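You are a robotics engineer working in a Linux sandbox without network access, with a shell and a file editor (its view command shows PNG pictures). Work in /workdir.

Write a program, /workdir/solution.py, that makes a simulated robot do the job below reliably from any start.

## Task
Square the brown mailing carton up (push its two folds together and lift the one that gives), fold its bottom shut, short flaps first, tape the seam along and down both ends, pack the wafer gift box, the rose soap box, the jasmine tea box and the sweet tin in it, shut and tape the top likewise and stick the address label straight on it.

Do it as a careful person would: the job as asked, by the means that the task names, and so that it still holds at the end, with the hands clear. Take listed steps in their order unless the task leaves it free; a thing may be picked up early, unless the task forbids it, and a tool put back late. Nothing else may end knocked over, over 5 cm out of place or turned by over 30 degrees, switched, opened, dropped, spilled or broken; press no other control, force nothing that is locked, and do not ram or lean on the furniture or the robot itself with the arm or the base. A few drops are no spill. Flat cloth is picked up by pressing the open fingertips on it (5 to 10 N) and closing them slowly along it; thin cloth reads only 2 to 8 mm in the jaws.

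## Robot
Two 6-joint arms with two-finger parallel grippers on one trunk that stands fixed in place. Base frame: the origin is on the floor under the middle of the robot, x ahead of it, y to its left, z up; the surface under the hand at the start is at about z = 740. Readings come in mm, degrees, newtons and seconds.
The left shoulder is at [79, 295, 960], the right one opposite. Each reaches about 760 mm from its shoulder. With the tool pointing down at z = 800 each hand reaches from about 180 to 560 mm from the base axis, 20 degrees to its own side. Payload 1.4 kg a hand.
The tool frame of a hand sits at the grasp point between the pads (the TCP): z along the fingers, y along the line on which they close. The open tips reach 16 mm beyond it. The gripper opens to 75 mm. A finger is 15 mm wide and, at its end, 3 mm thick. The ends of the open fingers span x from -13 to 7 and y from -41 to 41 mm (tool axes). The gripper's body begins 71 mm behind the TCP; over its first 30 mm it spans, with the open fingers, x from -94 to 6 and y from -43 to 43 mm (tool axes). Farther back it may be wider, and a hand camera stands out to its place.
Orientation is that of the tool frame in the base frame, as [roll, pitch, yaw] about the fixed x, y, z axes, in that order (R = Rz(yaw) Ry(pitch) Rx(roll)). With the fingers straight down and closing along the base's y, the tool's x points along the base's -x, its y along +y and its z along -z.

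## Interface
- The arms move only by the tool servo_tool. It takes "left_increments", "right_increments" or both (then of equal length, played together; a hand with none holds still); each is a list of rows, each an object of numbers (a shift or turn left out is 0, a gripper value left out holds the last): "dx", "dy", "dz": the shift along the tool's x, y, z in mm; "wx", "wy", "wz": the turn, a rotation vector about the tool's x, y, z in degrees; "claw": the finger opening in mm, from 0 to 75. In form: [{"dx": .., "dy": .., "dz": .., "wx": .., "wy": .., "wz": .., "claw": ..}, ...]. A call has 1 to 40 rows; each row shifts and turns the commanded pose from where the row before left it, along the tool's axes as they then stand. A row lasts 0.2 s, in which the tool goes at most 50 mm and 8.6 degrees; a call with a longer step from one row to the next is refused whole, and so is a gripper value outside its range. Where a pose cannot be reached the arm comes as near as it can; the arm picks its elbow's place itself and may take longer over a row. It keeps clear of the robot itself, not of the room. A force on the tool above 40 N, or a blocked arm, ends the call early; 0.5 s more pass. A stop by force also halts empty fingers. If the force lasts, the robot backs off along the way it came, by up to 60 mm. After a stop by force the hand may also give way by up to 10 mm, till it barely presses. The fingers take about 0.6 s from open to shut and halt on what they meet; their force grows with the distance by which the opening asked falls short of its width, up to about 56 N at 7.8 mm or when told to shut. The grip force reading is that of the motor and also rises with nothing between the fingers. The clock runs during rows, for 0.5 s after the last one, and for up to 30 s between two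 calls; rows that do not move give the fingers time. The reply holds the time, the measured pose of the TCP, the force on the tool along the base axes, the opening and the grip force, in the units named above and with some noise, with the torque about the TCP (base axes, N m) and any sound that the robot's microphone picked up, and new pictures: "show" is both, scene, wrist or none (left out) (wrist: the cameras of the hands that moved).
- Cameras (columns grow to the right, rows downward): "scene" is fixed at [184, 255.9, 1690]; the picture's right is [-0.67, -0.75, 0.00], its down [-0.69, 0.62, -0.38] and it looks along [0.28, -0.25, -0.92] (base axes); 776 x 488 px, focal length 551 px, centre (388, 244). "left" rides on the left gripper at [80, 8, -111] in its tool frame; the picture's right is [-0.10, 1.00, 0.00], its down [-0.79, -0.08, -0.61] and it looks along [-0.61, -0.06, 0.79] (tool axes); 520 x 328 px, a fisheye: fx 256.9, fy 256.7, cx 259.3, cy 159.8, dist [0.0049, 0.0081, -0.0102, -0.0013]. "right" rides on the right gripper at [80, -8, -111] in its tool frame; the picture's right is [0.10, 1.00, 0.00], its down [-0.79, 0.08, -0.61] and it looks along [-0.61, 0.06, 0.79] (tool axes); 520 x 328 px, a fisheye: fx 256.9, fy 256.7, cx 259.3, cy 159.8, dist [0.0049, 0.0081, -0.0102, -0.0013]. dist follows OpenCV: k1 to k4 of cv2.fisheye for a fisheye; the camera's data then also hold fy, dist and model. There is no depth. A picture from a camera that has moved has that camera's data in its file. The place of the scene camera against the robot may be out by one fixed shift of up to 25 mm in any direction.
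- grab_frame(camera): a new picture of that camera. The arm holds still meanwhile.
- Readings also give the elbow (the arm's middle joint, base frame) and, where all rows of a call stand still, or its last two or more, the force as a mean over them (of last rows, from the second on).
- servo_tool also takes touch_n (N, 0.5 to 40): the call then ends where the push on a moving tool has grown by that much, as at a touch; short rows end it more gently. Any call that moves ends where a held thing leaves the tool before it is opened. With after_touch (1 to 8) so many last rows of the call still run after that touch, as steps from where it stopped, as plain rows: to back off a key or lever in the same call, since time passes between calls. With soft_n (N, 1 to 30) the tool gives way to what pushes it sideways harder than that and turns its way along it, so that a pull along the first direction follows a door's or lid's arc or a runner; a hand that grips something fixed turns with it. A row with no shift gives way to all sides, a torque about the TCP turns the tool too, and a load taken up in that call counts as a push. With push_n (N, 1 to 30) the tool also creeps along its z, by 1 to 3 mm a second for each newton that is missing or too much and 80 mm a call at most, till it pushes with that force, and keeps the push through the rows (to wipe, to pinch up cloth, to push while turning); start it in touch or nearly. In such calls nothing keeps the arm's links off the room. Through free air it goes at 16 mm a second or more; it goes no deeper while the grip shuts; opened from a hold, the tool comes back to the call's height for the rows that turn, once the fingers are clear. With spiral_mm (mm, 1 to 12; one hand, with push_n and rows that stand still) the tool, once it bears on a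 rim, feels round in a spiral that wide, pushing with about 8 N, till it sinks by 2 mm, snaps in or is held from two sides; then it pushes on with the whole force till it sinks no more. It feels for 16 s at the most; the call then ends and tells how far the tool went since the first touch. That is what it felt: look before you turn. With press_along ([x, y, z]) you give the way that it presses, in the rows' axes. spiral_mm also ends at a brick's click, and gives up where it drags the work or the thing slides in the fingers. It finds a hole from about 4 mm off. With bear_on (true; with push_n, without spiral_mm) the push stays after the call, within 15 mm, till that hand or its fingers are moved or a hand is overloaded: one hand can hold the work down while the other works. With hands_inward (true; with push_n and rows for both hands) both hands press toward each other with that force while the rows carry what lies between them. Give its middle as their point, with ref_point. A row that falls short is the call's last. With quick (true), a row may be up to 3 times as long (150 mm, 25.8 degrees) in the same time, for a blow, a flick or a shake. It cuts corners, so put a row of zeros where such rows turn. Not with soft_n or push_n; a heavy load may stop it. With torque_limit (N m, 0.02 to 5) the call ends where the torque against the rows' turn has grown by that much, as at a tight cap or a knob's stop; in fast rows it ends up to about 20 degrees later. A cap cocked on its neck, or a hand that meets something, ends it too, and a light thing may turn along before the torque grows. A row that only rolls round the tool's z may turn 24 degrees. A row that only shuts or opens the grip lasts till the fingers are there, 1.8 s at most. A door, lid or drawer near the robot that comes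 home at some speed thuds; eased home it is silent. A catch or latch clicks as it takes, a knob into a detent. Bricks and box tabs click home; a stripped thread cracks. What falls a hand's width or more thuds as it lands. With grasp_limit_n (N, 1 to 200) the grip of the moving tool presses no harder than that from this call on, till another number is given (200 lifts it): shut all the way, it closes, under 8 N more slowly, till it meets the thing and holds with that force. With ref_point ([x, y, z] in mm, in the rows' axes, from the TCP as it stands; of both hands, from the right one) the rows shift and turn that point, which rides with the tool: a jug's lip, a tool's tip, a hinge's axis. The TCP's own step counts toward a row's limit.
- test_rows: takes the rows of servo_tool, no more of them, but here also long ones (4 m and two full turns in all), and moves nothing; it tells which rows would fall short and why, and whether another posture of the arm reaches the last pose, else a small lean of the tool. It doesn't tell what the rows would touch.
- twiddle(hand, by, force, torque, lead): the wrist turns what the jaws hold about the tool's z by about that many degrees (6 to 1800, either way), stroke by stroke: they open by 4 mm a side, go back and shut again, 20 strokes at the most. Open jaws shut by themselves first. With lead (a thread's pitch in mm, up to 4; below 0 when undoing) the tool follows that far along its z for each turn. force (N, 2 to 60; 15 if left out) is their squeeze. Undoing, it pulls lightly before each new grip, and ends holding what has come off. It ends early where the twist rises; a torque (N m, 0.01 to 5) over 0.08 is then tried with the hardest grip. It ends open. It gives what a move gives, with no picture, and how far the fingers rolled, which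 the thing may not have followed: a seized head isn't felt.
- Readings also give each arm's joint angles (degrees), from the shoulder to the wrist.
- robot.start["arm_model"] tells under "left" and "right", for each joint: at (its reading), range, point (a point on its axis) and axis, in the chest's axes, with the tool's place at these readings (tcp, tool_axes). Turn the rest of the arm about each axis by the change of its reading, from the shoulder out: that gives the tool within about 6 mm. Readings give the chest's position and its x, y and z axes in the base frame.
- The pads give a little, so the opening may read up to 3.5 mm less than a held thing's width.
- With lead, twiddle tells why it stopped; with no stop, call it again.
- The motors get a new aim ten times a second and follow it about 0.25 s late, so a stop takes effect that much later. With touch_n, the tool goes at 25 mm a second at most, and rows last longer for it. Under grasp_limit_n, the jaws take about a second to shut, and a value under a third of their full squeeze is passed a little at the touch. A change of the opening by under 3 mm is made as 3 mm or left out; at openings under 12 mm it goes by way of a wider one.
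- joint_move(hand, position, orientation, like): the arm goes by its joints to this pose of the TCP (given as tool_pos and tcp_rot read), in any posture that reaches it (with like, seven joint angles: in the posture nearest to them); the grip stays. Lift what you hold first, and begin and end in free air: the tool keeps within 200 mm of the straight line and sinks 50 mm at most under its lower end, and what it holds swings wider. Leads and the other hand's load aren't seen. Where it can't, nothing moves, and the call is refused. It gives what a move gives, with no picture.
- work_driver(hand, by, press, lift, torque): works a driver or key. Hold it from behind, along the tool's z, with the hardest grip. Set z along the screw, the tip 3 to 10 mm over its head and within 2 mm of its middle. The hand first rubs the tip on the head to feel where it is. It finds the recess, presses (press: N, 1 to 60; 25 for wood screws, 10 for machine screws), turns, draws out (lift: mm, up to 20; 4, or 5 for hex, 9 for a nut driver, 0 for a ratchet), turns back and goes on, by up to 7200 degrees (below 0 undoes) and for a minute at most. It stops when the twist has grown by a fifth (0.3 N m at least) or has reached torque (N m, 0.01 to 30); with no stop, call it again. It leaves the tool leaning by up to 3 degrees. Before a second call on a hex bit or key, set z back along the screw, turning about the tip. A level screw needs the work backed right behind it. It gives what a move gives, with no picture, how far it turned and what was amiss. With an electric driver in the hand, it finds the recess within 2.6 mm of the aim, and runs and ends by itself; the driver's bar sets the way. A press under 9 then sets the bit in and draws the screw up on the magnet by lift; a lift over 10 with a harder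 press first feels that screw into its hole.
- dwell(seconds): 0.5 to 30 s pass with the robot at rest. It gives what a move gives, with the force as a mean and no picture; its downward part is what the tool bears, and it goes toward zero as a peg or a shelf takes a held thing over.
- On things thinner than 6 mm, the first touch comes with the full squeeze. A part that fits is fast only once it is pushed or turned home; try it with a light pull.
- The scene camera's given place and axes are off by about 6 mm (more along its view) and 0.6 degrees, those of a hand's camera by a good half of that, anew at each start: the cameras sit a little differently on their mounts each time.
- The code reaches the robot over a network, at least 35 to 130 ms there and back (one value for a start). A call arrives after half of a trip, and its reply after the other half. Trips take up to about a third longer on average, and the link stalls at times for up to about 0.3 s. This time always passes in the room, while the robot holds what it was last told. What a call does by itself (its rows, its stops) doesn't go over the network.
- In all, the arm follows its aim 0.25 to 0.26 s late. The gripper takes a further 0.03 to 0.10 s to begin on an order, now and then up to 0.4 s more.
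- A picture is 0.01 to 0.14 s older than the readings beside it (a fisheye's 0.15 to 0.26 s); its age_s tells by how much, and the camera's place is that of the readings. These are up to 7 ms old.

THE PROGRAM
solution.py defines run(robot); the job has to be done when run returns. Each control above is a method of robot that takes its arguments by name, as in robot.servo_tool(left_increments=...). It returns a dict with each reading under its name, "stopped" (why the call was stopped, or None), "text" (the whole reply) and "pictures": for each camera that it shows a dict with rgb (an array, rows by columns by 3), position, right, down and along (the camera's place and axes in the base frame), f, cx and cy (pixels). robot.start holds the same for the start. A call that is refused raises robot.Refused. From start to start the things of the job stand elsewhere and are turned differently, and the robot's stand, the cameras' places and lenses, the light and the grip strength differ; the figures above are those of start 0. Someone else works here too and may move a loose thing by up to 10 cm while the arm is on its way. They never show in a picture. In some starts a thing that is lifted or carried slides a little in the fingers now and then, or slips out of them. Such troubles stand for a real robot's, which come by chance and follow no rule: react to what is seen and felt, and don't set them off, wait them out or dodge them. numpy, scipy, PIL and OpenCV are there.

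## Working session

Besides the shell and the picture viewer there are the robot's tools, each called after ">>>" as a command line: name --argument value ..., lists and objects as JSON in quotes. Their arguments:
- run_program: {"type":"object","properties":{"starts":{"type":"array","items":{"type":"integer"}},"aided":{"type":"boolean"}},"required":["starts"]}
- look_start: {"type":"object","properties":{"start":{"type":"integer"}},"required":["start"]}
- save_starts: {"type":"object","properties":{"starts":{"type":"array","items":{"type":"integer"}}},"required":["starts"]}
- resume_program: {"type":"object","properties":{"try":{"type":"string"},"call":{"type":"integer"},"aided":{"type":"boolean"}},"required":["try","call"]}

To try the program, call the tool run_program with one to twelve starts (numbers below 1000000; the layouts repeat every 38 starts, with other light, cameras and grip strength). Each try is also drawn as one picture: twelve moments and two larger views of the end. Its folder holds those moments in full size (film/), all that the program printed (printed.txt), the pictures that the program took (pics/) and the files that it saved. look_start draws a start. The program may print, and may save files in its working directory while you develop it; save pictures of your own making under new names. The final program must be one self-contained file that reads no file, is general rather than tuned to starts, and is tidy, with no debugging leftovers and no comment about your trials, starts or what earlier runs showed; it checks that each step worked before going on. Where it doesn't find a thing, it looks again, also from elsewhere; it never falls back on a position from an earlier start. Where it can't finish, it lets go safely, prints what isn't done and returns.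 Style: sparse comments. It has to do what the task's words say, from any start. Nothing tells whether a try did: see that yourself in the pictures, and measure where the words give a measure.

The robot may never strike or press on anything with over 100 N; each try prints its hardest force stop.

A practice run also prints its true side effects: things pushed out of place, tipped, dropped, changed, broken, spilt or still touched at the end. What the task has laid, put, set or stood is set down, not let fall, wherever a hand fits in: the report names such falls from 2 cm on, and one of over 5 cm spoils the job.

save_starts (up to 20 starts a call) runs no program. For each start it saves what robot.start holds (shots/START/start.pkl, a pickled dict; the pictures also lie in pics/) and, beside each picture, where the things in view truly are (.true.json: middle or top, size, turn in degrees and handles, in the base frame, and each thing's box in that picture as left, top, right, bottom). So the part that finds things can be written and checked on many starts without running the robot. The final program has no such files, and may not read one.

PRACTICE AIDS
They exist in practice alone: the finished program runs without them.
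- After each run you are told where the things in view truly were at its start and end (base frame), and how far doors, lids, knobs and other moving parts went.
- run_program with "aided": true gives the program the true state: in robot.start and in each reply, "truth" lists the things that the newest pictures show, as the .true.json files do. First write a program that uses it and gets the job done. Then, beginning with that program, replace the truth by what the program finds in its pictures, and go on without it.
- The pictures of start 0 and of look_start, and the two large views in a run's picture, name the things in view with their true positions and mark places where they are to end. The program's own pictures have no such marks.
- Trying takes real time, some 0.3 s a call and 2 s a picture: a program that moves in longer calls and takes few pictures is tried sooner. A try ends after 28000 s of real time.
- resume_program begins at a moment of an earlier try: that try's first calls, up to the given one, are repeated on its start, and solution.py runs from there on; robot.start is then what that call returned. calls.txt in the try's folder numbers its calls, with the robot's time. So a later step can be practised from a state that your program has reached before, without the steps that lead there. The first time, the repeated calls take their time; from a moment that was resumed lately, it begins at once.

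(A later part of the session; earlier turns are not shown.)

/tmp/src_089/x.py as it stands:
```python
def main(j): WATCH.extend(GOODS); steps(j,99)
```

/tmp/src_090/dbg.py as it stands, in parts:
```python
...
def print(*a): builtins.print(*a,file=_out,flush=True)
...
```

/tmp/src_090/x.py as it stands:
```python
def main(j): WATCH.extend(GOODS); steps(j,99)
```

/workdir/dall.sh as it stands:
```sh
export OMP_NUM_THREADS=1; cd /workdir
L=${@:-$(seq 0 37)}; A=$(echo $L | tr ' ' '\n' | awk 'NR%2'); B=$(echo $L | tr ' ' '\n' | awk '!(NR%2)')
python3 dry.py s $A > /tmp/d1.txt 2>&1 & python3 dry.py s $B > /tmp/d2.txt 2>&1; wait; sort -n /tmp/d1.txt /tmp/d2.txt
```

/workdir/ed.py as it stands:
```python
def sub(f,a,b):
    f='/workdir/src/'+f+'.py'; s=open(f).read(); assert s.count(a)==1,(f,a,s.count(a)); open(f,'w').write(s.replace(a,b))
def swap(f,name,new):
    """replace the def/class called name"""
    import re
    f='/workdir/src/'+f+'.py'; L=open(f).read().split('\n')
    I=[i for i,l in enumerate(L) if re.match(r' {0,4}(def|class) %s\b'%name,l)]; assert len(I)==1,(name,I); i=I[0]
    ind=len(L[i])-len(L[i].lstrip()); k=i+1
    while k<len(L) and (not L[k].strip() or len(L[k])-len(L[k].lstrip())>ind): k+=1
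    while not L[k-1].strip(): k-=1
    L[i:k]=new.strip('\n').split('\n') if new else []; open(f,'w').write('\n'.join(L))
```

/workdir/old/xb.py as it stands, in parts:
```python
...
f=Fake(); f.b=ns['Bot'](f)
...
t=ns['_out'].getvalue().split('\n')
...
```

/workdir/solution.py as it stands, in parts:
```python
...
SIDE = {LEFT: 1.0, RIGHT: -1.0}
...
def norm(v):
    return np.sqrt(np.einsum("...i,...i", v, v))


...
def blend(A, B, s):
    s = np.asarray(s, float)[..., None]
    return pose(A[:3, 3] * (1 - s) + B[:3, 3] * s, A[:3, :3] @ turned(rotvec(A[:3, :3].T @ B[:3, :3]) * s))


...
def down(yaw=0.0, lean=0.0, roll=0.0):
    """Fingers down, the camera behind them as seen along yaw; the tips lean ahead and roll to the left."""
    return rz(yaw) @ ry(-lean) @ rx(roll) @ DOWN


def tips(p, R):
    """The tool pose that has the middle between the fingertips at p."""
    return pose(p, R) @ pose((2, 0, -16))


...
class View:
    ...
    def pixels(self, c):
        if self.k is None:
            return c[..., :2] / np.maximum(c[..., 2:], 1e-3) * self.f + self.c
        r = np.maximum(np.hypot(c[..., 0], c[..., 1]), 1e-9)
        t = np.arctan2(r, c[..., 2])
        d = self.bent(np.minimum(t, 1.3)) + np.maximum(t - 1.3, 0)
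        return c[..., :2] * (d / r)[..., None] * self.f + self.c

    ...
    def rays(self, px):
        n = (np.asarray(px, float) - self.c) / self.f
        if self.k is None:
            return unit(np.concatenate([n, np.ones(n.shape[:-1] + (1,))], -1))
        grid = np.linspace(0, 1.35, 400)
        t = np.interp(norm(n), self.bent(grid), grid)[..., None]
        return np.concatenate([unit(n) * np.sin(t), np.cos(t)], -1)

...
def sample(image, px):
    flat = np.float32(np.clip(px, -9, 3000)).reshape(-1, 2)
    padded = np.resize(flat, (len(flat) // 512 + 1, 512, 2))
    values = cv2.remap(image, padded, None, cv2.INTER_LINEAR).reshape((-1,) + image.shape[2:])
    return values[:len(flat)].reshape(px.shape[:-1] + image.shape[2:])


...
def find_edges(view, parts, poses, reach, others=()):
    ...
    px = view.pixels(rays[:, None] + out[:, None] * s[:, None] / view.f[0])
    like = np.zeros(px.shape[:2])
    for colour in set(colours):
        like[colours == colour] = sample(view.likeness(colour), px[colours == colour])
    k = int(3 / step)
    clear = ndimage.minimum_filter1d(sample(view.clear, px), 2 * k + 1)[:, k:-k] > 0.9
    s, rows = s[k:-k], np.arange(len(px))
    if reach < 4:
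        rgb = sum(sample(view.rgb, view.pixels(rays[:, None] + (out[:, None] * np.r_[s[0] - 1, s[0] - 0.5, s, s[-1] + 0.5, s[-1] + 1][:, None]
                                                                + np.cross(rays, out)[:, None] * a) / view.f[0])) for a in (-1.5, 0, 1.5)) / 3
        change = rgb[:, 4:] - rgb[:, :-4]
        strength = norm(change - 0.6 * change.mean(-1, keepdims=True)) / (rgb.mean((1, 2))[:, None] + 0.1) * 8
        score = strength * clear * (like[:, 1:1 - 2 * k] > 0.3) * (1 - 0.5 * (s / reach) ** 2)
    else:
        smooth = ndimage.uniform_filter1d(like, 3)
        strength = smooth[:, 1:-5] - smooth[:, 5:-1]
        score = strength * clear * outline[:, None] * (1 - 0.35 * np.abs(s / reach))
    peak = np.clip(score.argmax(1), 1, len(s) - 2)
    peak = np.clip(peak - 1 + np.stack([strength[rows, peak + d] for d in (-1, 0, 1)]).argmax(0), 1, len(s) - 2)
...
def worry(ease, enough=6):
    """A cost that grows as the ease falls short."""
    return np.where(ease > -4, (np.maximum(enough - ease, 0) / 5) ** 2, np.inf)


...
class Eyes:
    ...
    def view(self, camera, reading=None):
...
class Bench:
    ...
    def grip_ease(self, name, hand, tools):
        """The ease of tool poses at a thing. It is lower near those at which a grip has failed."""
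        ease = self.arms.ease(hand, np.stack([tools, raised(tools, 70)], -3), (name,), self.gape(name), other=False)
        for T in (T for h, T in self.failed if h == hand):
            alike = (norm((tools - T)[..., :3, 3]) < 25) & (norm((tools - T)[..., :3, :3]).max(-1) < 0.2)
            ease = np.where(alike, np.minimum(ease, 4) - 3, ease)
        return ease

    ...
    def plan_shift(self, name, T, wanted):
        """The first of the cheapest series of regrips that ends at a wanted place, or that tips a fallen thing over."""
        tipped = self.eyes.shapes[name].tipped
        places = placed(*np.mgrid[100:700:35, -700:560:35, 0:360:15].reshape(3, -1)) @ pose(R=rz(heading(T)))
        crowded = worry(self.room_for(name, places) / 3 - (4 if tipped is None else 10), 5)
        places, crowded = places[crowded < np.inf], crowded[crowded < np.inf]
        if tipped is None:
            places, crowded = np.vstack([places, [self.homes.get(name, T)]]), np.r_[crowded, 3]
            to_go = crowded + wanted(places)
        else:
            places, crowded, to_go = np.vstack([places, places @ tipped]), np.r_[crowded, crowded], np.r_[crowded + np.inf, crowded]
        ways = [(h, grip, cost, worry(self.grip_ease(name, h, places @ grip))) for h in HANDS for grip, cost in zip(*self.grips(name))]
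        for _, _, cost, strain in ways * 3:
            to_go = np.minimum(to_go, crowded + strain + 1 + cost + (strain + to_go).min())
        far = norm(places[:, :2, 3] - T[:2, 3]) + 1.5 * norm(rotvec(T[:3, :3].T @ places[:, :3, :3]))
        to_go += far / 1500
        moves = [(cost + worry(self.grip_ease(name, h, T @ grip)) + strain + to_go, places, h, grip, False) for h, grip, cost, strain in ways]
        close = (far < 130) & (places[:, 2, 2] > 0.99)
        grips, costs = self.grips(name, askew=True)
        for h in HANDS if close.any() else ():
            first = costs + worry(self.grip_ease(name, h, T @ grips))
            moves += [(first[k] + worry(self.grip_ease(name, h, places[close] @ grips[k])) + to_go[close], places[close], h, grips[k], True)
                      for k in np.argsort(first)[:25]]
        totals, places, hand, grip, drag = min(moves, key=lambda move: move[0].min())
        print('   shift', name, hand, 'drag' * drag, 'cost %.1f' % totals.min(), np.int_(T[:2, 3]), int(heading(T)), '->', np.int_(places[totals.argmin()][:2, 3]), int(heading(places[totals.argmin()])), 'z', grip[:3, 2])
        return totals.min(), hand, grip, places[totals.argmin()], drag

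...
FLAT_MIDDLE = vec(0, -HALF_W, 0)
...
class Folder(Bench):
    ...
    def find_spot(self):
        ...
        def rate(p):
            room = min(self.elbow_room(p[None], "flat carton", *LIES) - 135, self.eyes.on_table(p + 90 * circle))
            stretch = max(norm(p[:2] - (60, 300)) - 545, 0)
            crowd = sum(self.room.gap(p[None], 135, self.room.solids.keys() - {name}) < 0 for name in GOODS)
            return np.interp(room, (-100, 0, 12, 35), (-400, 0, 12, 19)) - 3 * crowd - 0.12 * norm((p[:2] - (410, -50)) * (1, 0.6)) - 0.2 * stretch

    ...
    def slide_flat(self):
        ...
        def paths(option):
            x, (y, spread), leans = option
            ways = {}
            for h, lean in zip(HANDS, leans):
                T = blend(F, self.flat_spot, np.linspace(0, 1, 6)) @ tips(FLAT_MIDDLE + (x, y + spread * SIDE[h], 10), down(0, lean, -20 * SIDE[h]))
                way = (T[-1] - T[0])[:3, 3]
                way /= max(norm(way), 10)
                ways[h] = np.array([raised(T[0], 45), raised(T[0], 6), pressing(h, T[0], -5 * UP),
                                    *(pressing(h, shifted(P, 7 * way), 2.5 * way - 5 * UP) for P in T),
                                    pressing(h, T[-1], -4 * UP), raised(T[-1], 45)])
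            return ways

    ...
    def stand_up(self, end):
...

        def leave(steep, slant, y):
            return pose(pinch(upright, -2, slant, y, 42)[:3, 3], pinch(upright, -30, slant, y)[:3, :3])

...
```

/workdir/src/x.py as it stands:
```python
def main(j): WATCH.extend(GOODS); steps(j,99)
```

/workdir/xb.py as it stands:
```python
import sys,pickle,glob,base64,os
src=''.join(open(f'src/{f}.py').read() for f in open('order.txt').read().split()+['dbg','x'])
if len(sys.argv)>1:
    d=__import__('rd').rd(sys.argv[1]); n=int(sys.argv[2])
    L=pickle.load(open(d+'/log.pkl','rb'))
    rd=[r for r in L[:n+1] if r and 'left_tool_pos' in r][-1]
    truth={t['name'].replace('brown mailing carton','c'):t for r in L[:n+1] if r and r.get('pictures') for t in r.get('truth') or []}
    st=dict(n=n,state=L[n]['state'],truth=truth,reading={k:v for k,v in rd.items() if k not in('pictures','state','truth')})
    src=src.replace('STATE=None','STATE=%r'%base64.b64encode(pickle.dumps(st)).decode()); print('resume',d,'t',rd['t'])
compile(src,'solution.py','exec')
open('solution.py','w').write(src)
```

```bash
cd /workdir
cat cb.py; cat src/tape.py src/pack.py src/label.py
```

```text
import re
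src=''.join(open(f'src/{f}.py').read() for f in open('order.txt').read().split())
src=''.join(l for l in src.splitlines(True) if not re.match(r"\s*(print\('|pic\(|fit\.last)",l))
compile(src,'solution.py','exec')
open('solution.py','w').write(src); print(len(src.splitlines()),'lines')


# ---------------------------------------------------------------- taping

TAPING_GRIP = pose(HANDLE, down(180, -20))
PRESS, DRAG = 7.5, 1.0
TINT = 0.025


def gun_at(S, x, y, z, angle):
    """The gun upright over the seam with its roller's middle at x, y, z and its handle raised by angle."""
    return S @ pose((x, y, z), rx(angle) @ vec((0, 0, -1), (-1, 0, 0), (0, 1, 0))) @ pose(-ROLLER)


class Taper(Folder):
    """Works the tape gun with the right hand, while the left one holds the carton."""

    misses, aside = 0, 0

    def gun_cost(self, T):
        """How badly the gun lies here for the grip that taping needs."""
        return worry(self.grip_ease("gun", RIGHT, raised(T @ TAPING_GRIP, 8)), 10) / 4 + worry(self.out_of_way("gun", T), 0)

    def return_gun(self):
        def cost(T):
            miss = inv(self.homes["gun"]) @ T
            return np.where((norm(miss[:, :3, 3]) < 20) & (miss[:, 0, 0] > cos(10)), 0, np.inf)

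        if "gun" in self.homes:
            self.look_round()
            self.bring("gun", cost)
        return True

    def take_gun(self):
        for _ in range(4):
            if self.eyes.shapes["gun"].tipped is None and self.gun_cost(self.eyes.places["gun"]) < np.inf:
                if self.pick("gun", RIGHT, TAPING_GRIP):
                    return
        raise Trouble("the tape gun cannot be taken where it lies")

    def roller(self, y, z, angle=88, inward=0, downward=0):
        S, grip = self.eyes.places["carton"], self.arms.load[RIGHT]["grip"]
        T = gun_at(S, self.aside, y, z, angle) @ grip
        return pressing(RIGHT, T, inward * S[:3, 1] - downward * UP, apply(inv(grip), ROLLER))

    def roller_at(self):
        return apply(inv(self.eyes.places["carton"]) @ self.arms.at(RIGHT) @ inv(self.arms.load[RIGHT]["grip"]), ROLLER)

    def roll(self, path, speed=50, **options):
        """Leads the gun along, and counts how often the tape is heard to run."""
        self.arms.go(RIGHT, path, speed=speed, **options)
        return (self.arms.reading.get("heard") or "").count("rip")

    def cut(self, y, top):
        self.roll([self.roller(y, top + 12, 95), self.roller(y - 60, top + 105, 105)], 150)
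        if "snap" not in (self.arms.reading.get("heard") or ""):
            self.roll(self.roller(y - 120, top + 105, 105), 150)

    def tack(self, end):
        """A short strip holds the flaps shut, which frees the left hand. Till it takes, the aim goes to either side in turn."""
        arms, top = self.arms, RIM[end] + 14
        self.take_gun()
        for aside, press in ((1, PRESS + 0.5), (-11, PRESS + 1.5), (12, PRESS + 2.5)):
            self.aside = aside
            arms.travel(RIGHT, self.roller(-97, top + 45))
            runs = self.roll([self.roller(-97, top + 5), self.roller(-97, top, 88, 0, press)], rest=1)
            runs += self.roll([self.roller(y, top, 88, DRAG, press) for y in (-80, -55, -30)])
            self.cut(-30, top)
            if runs >= 2:
                return arms.go(LEFT, shifted(arms.at(LEFT), 60 * UP + 40 * self.eyes.places["carton"][:3, 1]), speed=100)
        raise Trouble("the tape did not take")

    def tape(self, end):
        """Runs a strip up the right end and along the seam, while the left hand braces the other end."""
        arms, S = self.arms, self.eyes.places["carton"]
        rim, top, wall = RIM[end], RIM[end] + 14, -OUT_L - 12

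        def brace(lean, out=0, above=0):
            return S @ tips((0, OUT_L + out - 30 * cos(25), rim + BOARD + above - 30 * sin(25)), down(0, lean, -25))

        def both(*stages, **options):
            arms.move({RIGHT: [self.roller(y, z, 92, n) for y, z, n in stages],
                       LEFT: [pressing(LEFT, brace(lean), -9 * UP - 0.7 * n * S[:3, 1]) for y, z, n in stages]}, **options)

        if not arms.load[RIGHT]:
            self.take_gun()
        self.aside = (1, 1, 1, -10, 11)[self.misses % 5]
        arms.travel(RIGHT, self.roller(wall - 35, rim - 20, 92))
        lean = choose((0, 12, 24), lambda l: arms.ease(LEFT, [brace(l), brace(l, 14, 50)], ("carton",), 60), "brace the carton")
        arms.travel(LEFT, brace(lean, 14, 50), claw=60)
        self.confirm()
        self.misses += 1
        arms.move({LEFT: [brace(lean, 14, 5), pressing(LEFT, brace(lean, 8), -5 * UP)],
                   RIGHT: self.roller(wall - 20, rim - 68, 92)}, speed=70)
        both((wall - 4, rim - 68, 0), (wall, rim - 68, 5.5), speed=60, rest=1)
        both(*[(wall, z, 5.5) for z in (rim - 48, rim - 28, rim - 6)], speed=40)
        edge = self.roller_at()[1] + 4
        both((edge - 8, rim + 2, 3), (edge - 4, top + 12, DRAG), (edge + 6, top + 12, DRAG), speed=60, rest=1)
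        self.roll([self.roller(edge + 6, top, 88, DRAG, n) for n in (0, PRESS)], 80)
        pic('scene')
        if self.roller_at()[2] < top - 12:
            raise Trouble("the roller did not get over the edge")
        along = self.roll([self.roller(y, top, 88, DRAG, PRESS) for y in (-70, -35, -10)])
        arms.go(LEFT, [brace(lean, 8), brace(lean, 20, 50)], speed=100)
        self.park(LEFT)
        along += self.roll([self.roller(y, top, 88, DRAG, PRESS) for y in (25, 60, edge + 200)])
        self.cut(edge + 200, top)
        print('runs', along)
        if along > 2:
            self.misses = 0
        self.put(RIGHT, arms.load[RIGHT]["taken"])

    def taped(self, end):
        """Whether tape shows all down the right end, along the seam and down the left end. It is redder than the card."""
        def redness(view, track, xs):
            px = view.project(apply(self.eyes.places["carton"], vec(*track)[:, None] + np.outer(xs, (1, 0, 0))))
            seen = sample(view.clear, px)
            rgb = (sample(view.rgb, px) * seen[..., None]).sum(1) + 1e-6
            return np.where(seen.mean(1) > 0.2, np.log(rgb[:, 0] / rgb[:, 1]), np.nan)

        walls, seam = dict.fromkeys(HANDS, np.nan), np.nan
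        for h in HANDS:
            track = [(0, SIDE[h] * OUT_L, RIM[end] - d) for d in (44, 33, 22, 11)] + [(0, y, RIM[end] + BOARD) for y in range(-99, 100, 18)]
            for place in (PARKED, *BESIDE):
                self.park(h, place=place)
                view = self.eyes.view(h)
                excess = redness(view, track, range(-14, 15, 2)) - redness(view, track, np.r_[-56:-33:3, 35:57:3])
                print('   tape', h, np.int_(np.nan_to_num(100 * excess, nan=-99)))
                walls[h], seam = np.fmax(walls[h], excess[:4]), np.fmax(seam, excess[4:])
                if np.all(walls[h] > TINT) or np.all(walls[h][1:] < TINT):
                    break
        return np.all(walls[RIGHT] > TINT), np.all(seam > 2 * TINT), np.all(walls[LEFT] > TINT)

    def seal(self, end):
        """Does what comes next toward shutting and taping the upper end."""
        flaps = self.flaps(end)
        if min(flaps[1::2]) < 50 and max(flaps[::2]) < 25:
            if not near(self.eyes.places["carton"], self.spot, 50, 35):
                self.turn(heading(self.spot))
            return self.fold_short(end)
        shut = min(flaps[::2]) > 75
        right, seam, left = self.taped(end) if shut else (False,) * 3
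        right = right and not self.misses
        if right and seam and left:
            return True
        self.look_round()
        self.turn(WORK_YAW + 180 * (right and not left))
        if self.bring("gun", self.gun_cost):
            self.turn(WORK_YAW)
        if not shut:
            self.fold_long(end)
            self.tack(end)
            if abs(self.aside) > 5:
                return self.put(RIGHT, self.arms.load[RIGHT]["taken"])
        self.tape(end)


# ---------------------------------------------------------------- packing

# Side (left, right), and how far along the seam the good and the fingers are from the carton's middle.
SLOTS = {"wafer gift box": (1, 50, 43), "rose soap box": (-1, 64, 48),
         "jasmine tea box": (1, 58, 46), "sweet tin": (-1, 48, 48)}


class Packer(Taper):
    """Puts the goods into the open carton with the right hand, whose wrist only fits in along the far wall."""

    def packing_grip(self, name, yaw):
        """The hand only fits into the carton with its camera's side raised."""
        _, middle, fingers = SLOTS[name]
        return pose(R=rz(yaw)) @ tips((middle - fingers, 0, GOODS[name][2] - 15), down(0, -fingers / 2.05))

    def packing_eases(self, name, T):
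        return self.grip_ease(name, RIGHT, T[..., None, :, :] @ self.packing_grip(name, LIES[name][0].turns))

    def good_cost(self, name, T):
        """How badly a good lies here for being taken straight into the carton."""
        return worry(self.packing_eases(name, T).max(-1))

    def way_in(self, name):
        """From above the carton's middle, where the flaps leave most room, down to the good's place."""
        def path(tilt):
            side, y, _ = SLOTS[name]
            x, y, z, roll = vec((tilt, y - 20, 205, tilt), (tilt, y - 17, 150, 0.7 * tilt), (5, y - 10, 100, 4),
                                (24, y - 5, 72, 17), (36, y, 54, 20), (36, y, 17, 22)).T
            return self.eyes.places["carton"] @ pose(np.c_[x, side * y, z], ry(-roll)) @ self.packing_grip(name, -90 * side)

        return choose(map(path, (8, 14, 20)), lambda way: self.arms.ease(RIGHT, way, ("carton",)), "reach into the carton")

    def inside(self, name):
        """Whether a patch of the good's colour shows in the carton, from afar or else from above either end."""
        points = apply(self.eyes.places["carton"], np.mgrid[-70:71:5, -100:101:5, 35:36].T[0])
        for slot in (None, *list(SLOTS)[:2]):
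            if slot:
                self.arms.travel(RIGHT, self.way_in(slot)[0], claw=75, rest=1)
            shown = self.eyes.view(RIGHT if slot else "scene").evidence(GOODS[name][3], points)
            print('   inside', name, slot, ndimage.uniform_filter(shown, 5, mode="constant").max())
            if ndimage.uniform_filter(shown, 5, mode="constant").max() > 0.65:
                return True
        self.park(RIGHT)
        return False

    def pack(self, name):
        arms = self.arms
        self.look_round()
        if name not in self.eyes.places:
            self.carton()
            if self.inside(name):
                return True
            self.look(name)
        self.bring(name, lambda T: self.good_cost(name, T))
        self.turn(heading(self.packing_spot()))
        path, eases = self.way_in(name), self.packing_eases(name, self.eyes.places[name])
        if eases.max() < -4 or not self.pick(name, RIGHT, self.packing_grip(name, LIES[name][0].turns[eases.argmax()])):
            return False
        arms.travel(RIGHT, path[0])
        self.confirm()
        with suppress(Trouble):
            arms.go(RIGHT, path[1:-1], speed=90)
            arms.go(RIGHT, path[-1], speed=60, rest=1)
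        print('   at', (inv(self.eyes.places["carton"]) @ arms.at(RIGHT))[:3, 3], 'for', (inv(self.eyes.places["carton"]) @ path[-1])[:3, 3])
        pic('scene', RIGHT)
        height = arms.at(RIGHT)[2, 3]
        if height < path[-1, 2, 3] + 48:
            arms.load[RIGHT] = None
            arms.grip(RIGHT, GOODS[name][1] + 7)
        arms.go(RIGHT, [T for T in path[:0:-1] if T[2, 3] > height + 5] + [path[0]], speed=120)
        if arms.load[RIGHT]:
            raise Trouble("the %s does not go in" % name)


# ---------------------------------------------------------------- labelling
# A label's frame lies in its middle, with x along it and away from the end that is gripped.

LABEL_ON_FEEDER = pose((-26, 0, 75.5))
TAB, GAPE = 38.0, 58.0
LABEL = slab((-57.5, -38.5, -1), (57.5, 38.5, 0), "white", **TOP_ONLY)
LABEL_BEYOND_TAB = slab((-TAB / 2, -38.5, -1), (57.5, 38.5, 0), "white", only=(0, 1, 2), **TOP_ONLY)


def label_grip(tilt, slant, side, twist=0, share=1):
    """The fingers at the free corner on that side, which the lower one has bent up by a share of the tilt."""
    bend, lean = tilt * share, 50 + (tilt - 50) * share
    corner = vec(-TAB / 2 - TAB * cos(bend), side * (38 - 12 * share), TAB * sin(bend))
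    R = rz(side * twist * (share - 1)) @ ry(lean - 90)
    return pose(corner, R) @ tips((GAPE / 2 * (1 - share), 0, -19), down(90 * side, slant))


class Labeller(Packer):
    """Takes the label from its feeder with the left hand, and sticks it on along the seam."""

    label_pressed = False

    def label_place(self):
        return self.eyes.places["carton"] @ pose((-22, 0, RIM["top"] + BOARD), rz(-90))

    def laying(self, slant, side):
        """The hand's way while the label settles from its far end on."""
        return [self.label_place() @ pose((50 * (1 - cos(a)), 0, 2 * TAB * sin(a) + z)) @ label_grip(45, slant, side)
                for a, z in ((52, 45), (52, 5), (35, 0), (18, 0), (0, -2))]

    def label_near(self, L):
        """By how much the label lies off this place in x, y and angle, or None if it does not lie there."""
        views = [self.eyes.view(camera) for camera in ("scene", *HANDS)]
        off, count, share = fit(views, [LABEL], lambda x: (L @ pose((x[0], x[1], 1), rz(x[2])))[None], (0, 0, 0), (25, 25, 15))
        print('   label', off, count, share)
        return off if count > 15 and share > 0.55 else None

    def label_hold(self, slant, side):
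        """The slant and the shift at which the label is seen to sit in the fingers, or None."""
        def place(x):
            return (self.arms.at(LEFT) @ inv(label_grip(x[1], x[0], side) @ pose(x[2:])))[None]

        views = [self.eyes.view(camera) for camera in ("scene", RIGHT)]
        x, count, share = fit(views, [LABEL_BEYOND_TAB], place, (slant, -10, 0, 0, 0), (20, 12, 8, 8, 8))
        print('   label held', x, count, share)
        return (x[0], x[2:] * (1, 0.7, 0.5)) if count > 15 and share > 0.65 else None

    def take_label(self):
        arms = self.arms

        def way(L, *style):
            under = raised(label_grip(*style, 0), -10)
            before, bending = under @ pose(-28 * UP), [label_grip(*style, share) for share in (0, 0.35, 0.7, 1)]
            return L @ np.array([raised(before, 40), before, under, *bending, shifted(bending[-1], (15, 0, 90))])

        def plan(L):
            def rate(style):
                return min(arms.ease(LEFT, way(L, *style)[:5], ("feeder",), GAPE), arms.ease(LEFT, way(L, *style)[5:], ("feeder",), 15),
                           arms.ease(LEFT, self.laying(*style[1:3]), ("carton",), 0) + 5)

            styles = product((20, 35, 50, 65), (55, 68, 80), (-15, -30), (-1, 1))
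            return choose([(tilt, slant, side, twist) for twist, tilt, slant, side in styles], rate, "take the label", 10)

        L = self.look("feeder") @ LABEL_ON_FEEDER
        if self.label_near(L) is None:
            raise Trouble("the label is not on its feeder")
        for _ in range(4):
            style = plan(L)
            arms.travel(LEFT, way(L, *style)[0], claw=GAPE, rest=1)
            L = self.look("feeder", ("scene", LEFT)) @ LABEL_ON_FEEDER
            above, before, *path, lifted = way(L, *style)
            if near(above, arms.aim[LEFT], 25, 20):
                break
        arms.settle(LEFT, before)
        path = shifted(np.array(path), (arms.aim[LEFT] - before)[:3, 3] * 0.7)
        arms.go(LEFT, path[:2], speed=50)
        pic(LEFT)
        for T, share in zip(path[2:], (0.65, 0.3)):
            arms.go(LEFT, T, speed=50, turn=25, claw=GAPE * share)
            pic(LEFT)
        arms.go(LEFT, path[-1], claw=0, rest=4, grasp_limit_n=7)
        arms.grip(LEFT, 0, grasp_limit_n=200)
        pic(LEFT)
        arms.go(LEFT, lifted, speed=50)
        sheet = apply(inv(label_grip(0, *style[1:3])), list(product((-15, 15, 40), (-20, 20), [0])))
        arms.load[LEFT] = dict(name="label", balls=np.c_[sheet, np.full(6, 22)], weight=0, middle=(0, 0, 0), width=0, hold=style[1:3])

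    def dab(self, x, y=0, force=6):
        T = self.label_place() @ tips((x, y, 0), down(90, 8, 22))
        return [raised(T, 14), pressing(RIGHT, T, -force * UP)]

    def lay_label(self):
        """The glue holds on to the finger too, so the right hand keeps the label down while the left one lets go."""
        arms, L, (slant, side) = self.arms, self.label_place(), self.arms.load[LEFT]["hold"]
        arms.travel(LEFT, self.laying(slant, side)[0], rest=3)
        self.confirm()
        hold = self.label_hold(slant, side)
        if hold is None:
            self.park(LEFT)
            if self.label_near(self.eyes.places["feeder"] @ LABEL_ON_FEEDER) is not None:
                arms.load[LEFT] = None
                raise Trouble("the label did not come off its feeder")
        slant, shift = hold or (slant, (0, 0, 0))
        path = self.laying(slant, side) @ pose(shift)
        arms.travel(LEFT, path[0])
        arms.go(LEFT, path[1:], speed=50, rest=1)
        arms.load[LEFT] = None
        arms.travel(RIGHT, raised(self.dab(22)[0], 25), claw=0)
        arms.go(RIGHT, self.dab(22, 0, 10), speed=60, rest=1)
        arms.grip(LEFT, 14)
        arms.go(LEFT, [shifted(path[-1], L[:3, :3] @ vec(x, 0, z)) for x, z in ((-25, -6), (-70, 0))], speed=40)
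        arms.go(LEFT, raised(arms.aim[LEFT], 50))
        arms.go(RIGHT, self.dab(22)[0], speed=80)

    def press_label(self, off=(0, 0)):
        spots = [(47, 0), (9, 0), (-9, 0), (-28, 0), (-46, 0), *product((-42, 0, 42), (-25, 25))]
        self.arms.travel(RIGHT, raised(self.dab(*spots[0])[0], 10), claw=0)
        for spot in spots:
            above, pressed = self.dab(*np.add(spot, off[:2]))
            self.arms.go(RIGHT, [above, pressed, pressed, pressed, pressed, above], speed=80)
        self.arms.go(RIGHT, raised(above, 40))
        self.label_pressed = True

    def label(self):
        self.turn(WORK_YAW + 11)
        off = None if self.arms.load[LEFT] else self.label_near(self.label_place())
        if off is None:
            if not self.arms.load[LEFT]:
                self.take_label()
            self.lay_label()
            self.press_label()
        elif not self.label_pressed:
            self.press_label(off)
        elif abs(off[2]) > 6:
            raise Trouble("the label is askew")
        else:
            return True
```

```bash
cd /workdir && export OMP_NUM_THREADS=1; grep -n "take_stock\|readings\|def survey" dry.py src/dbg.py src/x.py | head; python3 xb.py && FAST=1 sh dall.sh 0 3 2>&1 | tail -3; python3 cb.py; cat > /tmp/un.py <<'E'
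import ast,collections
src=open('solution.py').read(); t=ast.parse(src)
loads=collections.Counter()
for n in ast.walk(t):
    if isinstance(n,ast.Name) and isinstance(n.ctx,ast.Load): loads[n.id]+=1
    if isinstance(n,ast.Attribute) and isinstance(n.ctx,ast.Load): loads[n.attr]+=1
for n in ast.walk(t):
    if isinstance(n,(ast.FunctionDef,ast.ClassDef)) and not loads[n.name] and not n.name.startswith('__'): print('unused def',n.name)
    if isinstance(n,ast.FunctionDef):
        st={x.id for x in ast.walk(n) if isinstance(x,ast.Name) and isinstance(x.ctx,ast.Store)}|{a.arg for a in n.args.args}
        ld={x.id for x in ast.walk(n) if isinstance(x,ast.Name) and isinstance(x.ctx,ast.Load)}
        if st-ld-{'_','self'}: print(n.name,st-ld-{'_','self'})
    if isinstance(n,ast.Attribute) and isinstance(n.ctx,ast.Store) and not loads[n.attr]: print('attr',n.attr)
for n in t.body:
    for x in ast.walk(n) if isinstance(n,ast.Assign) else ():
        if isinstance(x,ast.Name) and isinstance(x.ctx,ast.Store) and not loads[x.id]: print('const',x.id)
    if isinstance(n,(ast.Import,ast.ImportFrom)):
        for a in n.names:
            if not loads[a.asname or a.name]: print('import',a.name)
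print([ (i+1,len(l)) for i,l in enumerate(src.splitlines()) if len(l)>140])
E
python3 - < /tmp/un.py; grep -n "print\|truth\|open(" solution.py; sed -n 1,30p solution.py
```

```text
dry.py:36:    ns['Bench'].take_stock=stock
src/dbg.py:15:        return copy.deepcopy({n:{k:v for k,v in o.__dict__.items() if k not in('robot','room','arms','eyes','reading','shapes','doubts','take_stock','glance','survey')} for n,o in parts(j).items()}|dict(lies={n:LIES[n].index(j.eyes.shapes[n]) for n in LIES},doubts=[n for n in LIES if len(j.eyes.doubts.get(n) or ())>1],shape=(j.eyes.shapes['carton'].made,j.eyes.shapes['carton'].angles) if 'carton' in j.eyes.shapes else None))
src/dbg.py:39:    P.log[-1]['state']=P.snap(); print('=== %s at call %d%s'%(name,len(P.log)-1,'' if 't' in P.log[-1] else ' (no readings)'))
0 spot [410. -50.] steps 16 |
3 spot [ 380. -120.] steps 16 |   slide the carton -1.3 (40 (90 70 |  ease left -1: spare 14 at 0 [-46 63 48 50 110 0]; feeder -3 at [ 8 26 |
2237 lines
unused def run
leave {'steep'}
[(376, 142), (377, 142), (1307, 142), (1388, 147), (1425, 148)]
1166:    def footprint(self, name, T):
1174:        points = self.footprint(name, T)
1178:        points = self.footprint(name, T)
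1396:        things = {name: self.footprint(name, T) for name, T in self.eyes.places.items() if name != "flat carton"}
2225:                print("While %s: %s." % (what, trouble))
2237:        print("Not done: %s." % ", ".join(step[0] for step in steps))
"""Makes up a mailing carton, packs it, tapes it and labels it."""
from contextlib import suppress
from itertools import product

import cv2
import numpy as np
from scipy import ndimage
from scipy.optimize import least_squares
from scipy.sparse.csgraph import dijkstra
from scipy.spatial.transform import Rotation

LEFT, RIGHT = HANDS = ("left", "right")
OTHER = {LEFT: RIGHT, RIGHT: LEFT}
SIDE = {LEFT: 1.0, RIGHT: -1.0}
UP = np.array([0.0, 0.0, 1.0])
DOWN = np.diag([-1.0, 1.0, -1.0])
TABLE = 740.0


class Trouble(Exception):
    """A step did not work out."""


# ---------------------------------------------------------------- geometry

def vec(*a):
    return np.array(a, float)


def norm(v):
```

```bash
cd /workdir && export OMP_NUM_THREADS=1; cat > /tmp/e.py <<'E'
from ed import *
sub('cam','''        rgb = sum(sample(view.rgb, view.pixels(rays[:, None] + (out[:, None] * np.r_[s[0] - 1, s[0] - 0.5, s, s[-1] + 0.5, s[-1] + 1][:, None]
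                                                                + np.cross(rays, out)[:, None] * a) / view.f[0])) for a in (-1.5, 0, 1.5)) / 3
''','''        across = out[:, None] * np.r_[s[0] - 1, s[0] - 0.5, s, s[-1] + 0.5, s[-1] + 1][:, None]
        along = np.cross(rays, out)[:, None]
        rgb = sum(sample(view.rgb, view.pixels(rays[:, None] + (across + a * along) / view.f[0])) for a in (-1.5, 0, 1.5)) / 3
''')
sub('bench','''        moves = [(cost + worry(self.grip_ease(name, h, T @ grip)) + strain + to_go, places, h, grip, False) for h, grip, cost, strain in ways]''',
'''        moves = [(cost + worry(self.grip_ease(name, h, T @ grip)) + strain + to_go, places, h, grip, False)
                 for h, grip, cost, strain in ways]''')
sub('carton','''            return np.interp(room, (-100, 0, 12, 35), (-400, 0, 12, 19)) - 3 * crowd - 0.12 * norm((p[:2] - (410, -50)) * (1, 0.6)) - 0.2 * stretch''',
'''            off_middle = norm((p[:2] - (410, -50)) * (1, 0.6))
            return np.interp(room, (-100, 0, 12, 35), (-400, 0, 12, 19)) - 3 * crowd - 0.12 * off_middle - 0.2 * stretch''')
sub('carton','''                T = blend(F, self.flat_spot, np.linspace(0, 1, 6)) @ tips(FLAT_MIDDLE + (x, y + spread * SIDE[h], 10), down(0, lean, -20 * SIDE[h]))''',
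'''                finger = tips(FLAT_MIDDLE + (x, y + spread * SIDE[h], 10), down(0, lean, -20 * SIDE[h]))
                T = blend(F, self.flat_spot, np.linspace(0, 1, 6)) @ finger''')
sub('carton','''        def leave(steep, slant, y):''','''        def leave(_, slant, y):''')
E
python3 - < /tmp/e.py && python3 xb.py && FAST=1 sh dall.sh 0 3 15 2>&1 | tail -3; python3 - 2 new 171 < sv2.py; python3 cb.py; cp -r src /tmp/src_091; cp solution.py /tmp/solution_091.py; python3 -c "
import random; random.seed(5)
L=random.sample(range(38),10); print([l+38*random.randint(6,200) for l in L],L)"
```

```text
0 spot [410. -50.] steps 16 |
3 spot [ 380. -120.] steps 16 |   slide the carton -1.3 (40 (90 70 |  ease left -1: spare 14 at 0 [-46 63 48 50 110 0]; feeder -3 at [ 8 26 |
15 spot [440. -40.] steps 16 |  shift rose soap box left drag cost 6.1 [696 52] 82 -> [695 70] 142 z  | DRY drew rose soap box |
90.171 [4 0] | 2241 lines
[3854, 4810, 2655, 3915, 5539, 1231, 5779, 2650, 347, 7365] [16, 22, 33, 1, 29, 15, 3, 28, 5, 31]
```

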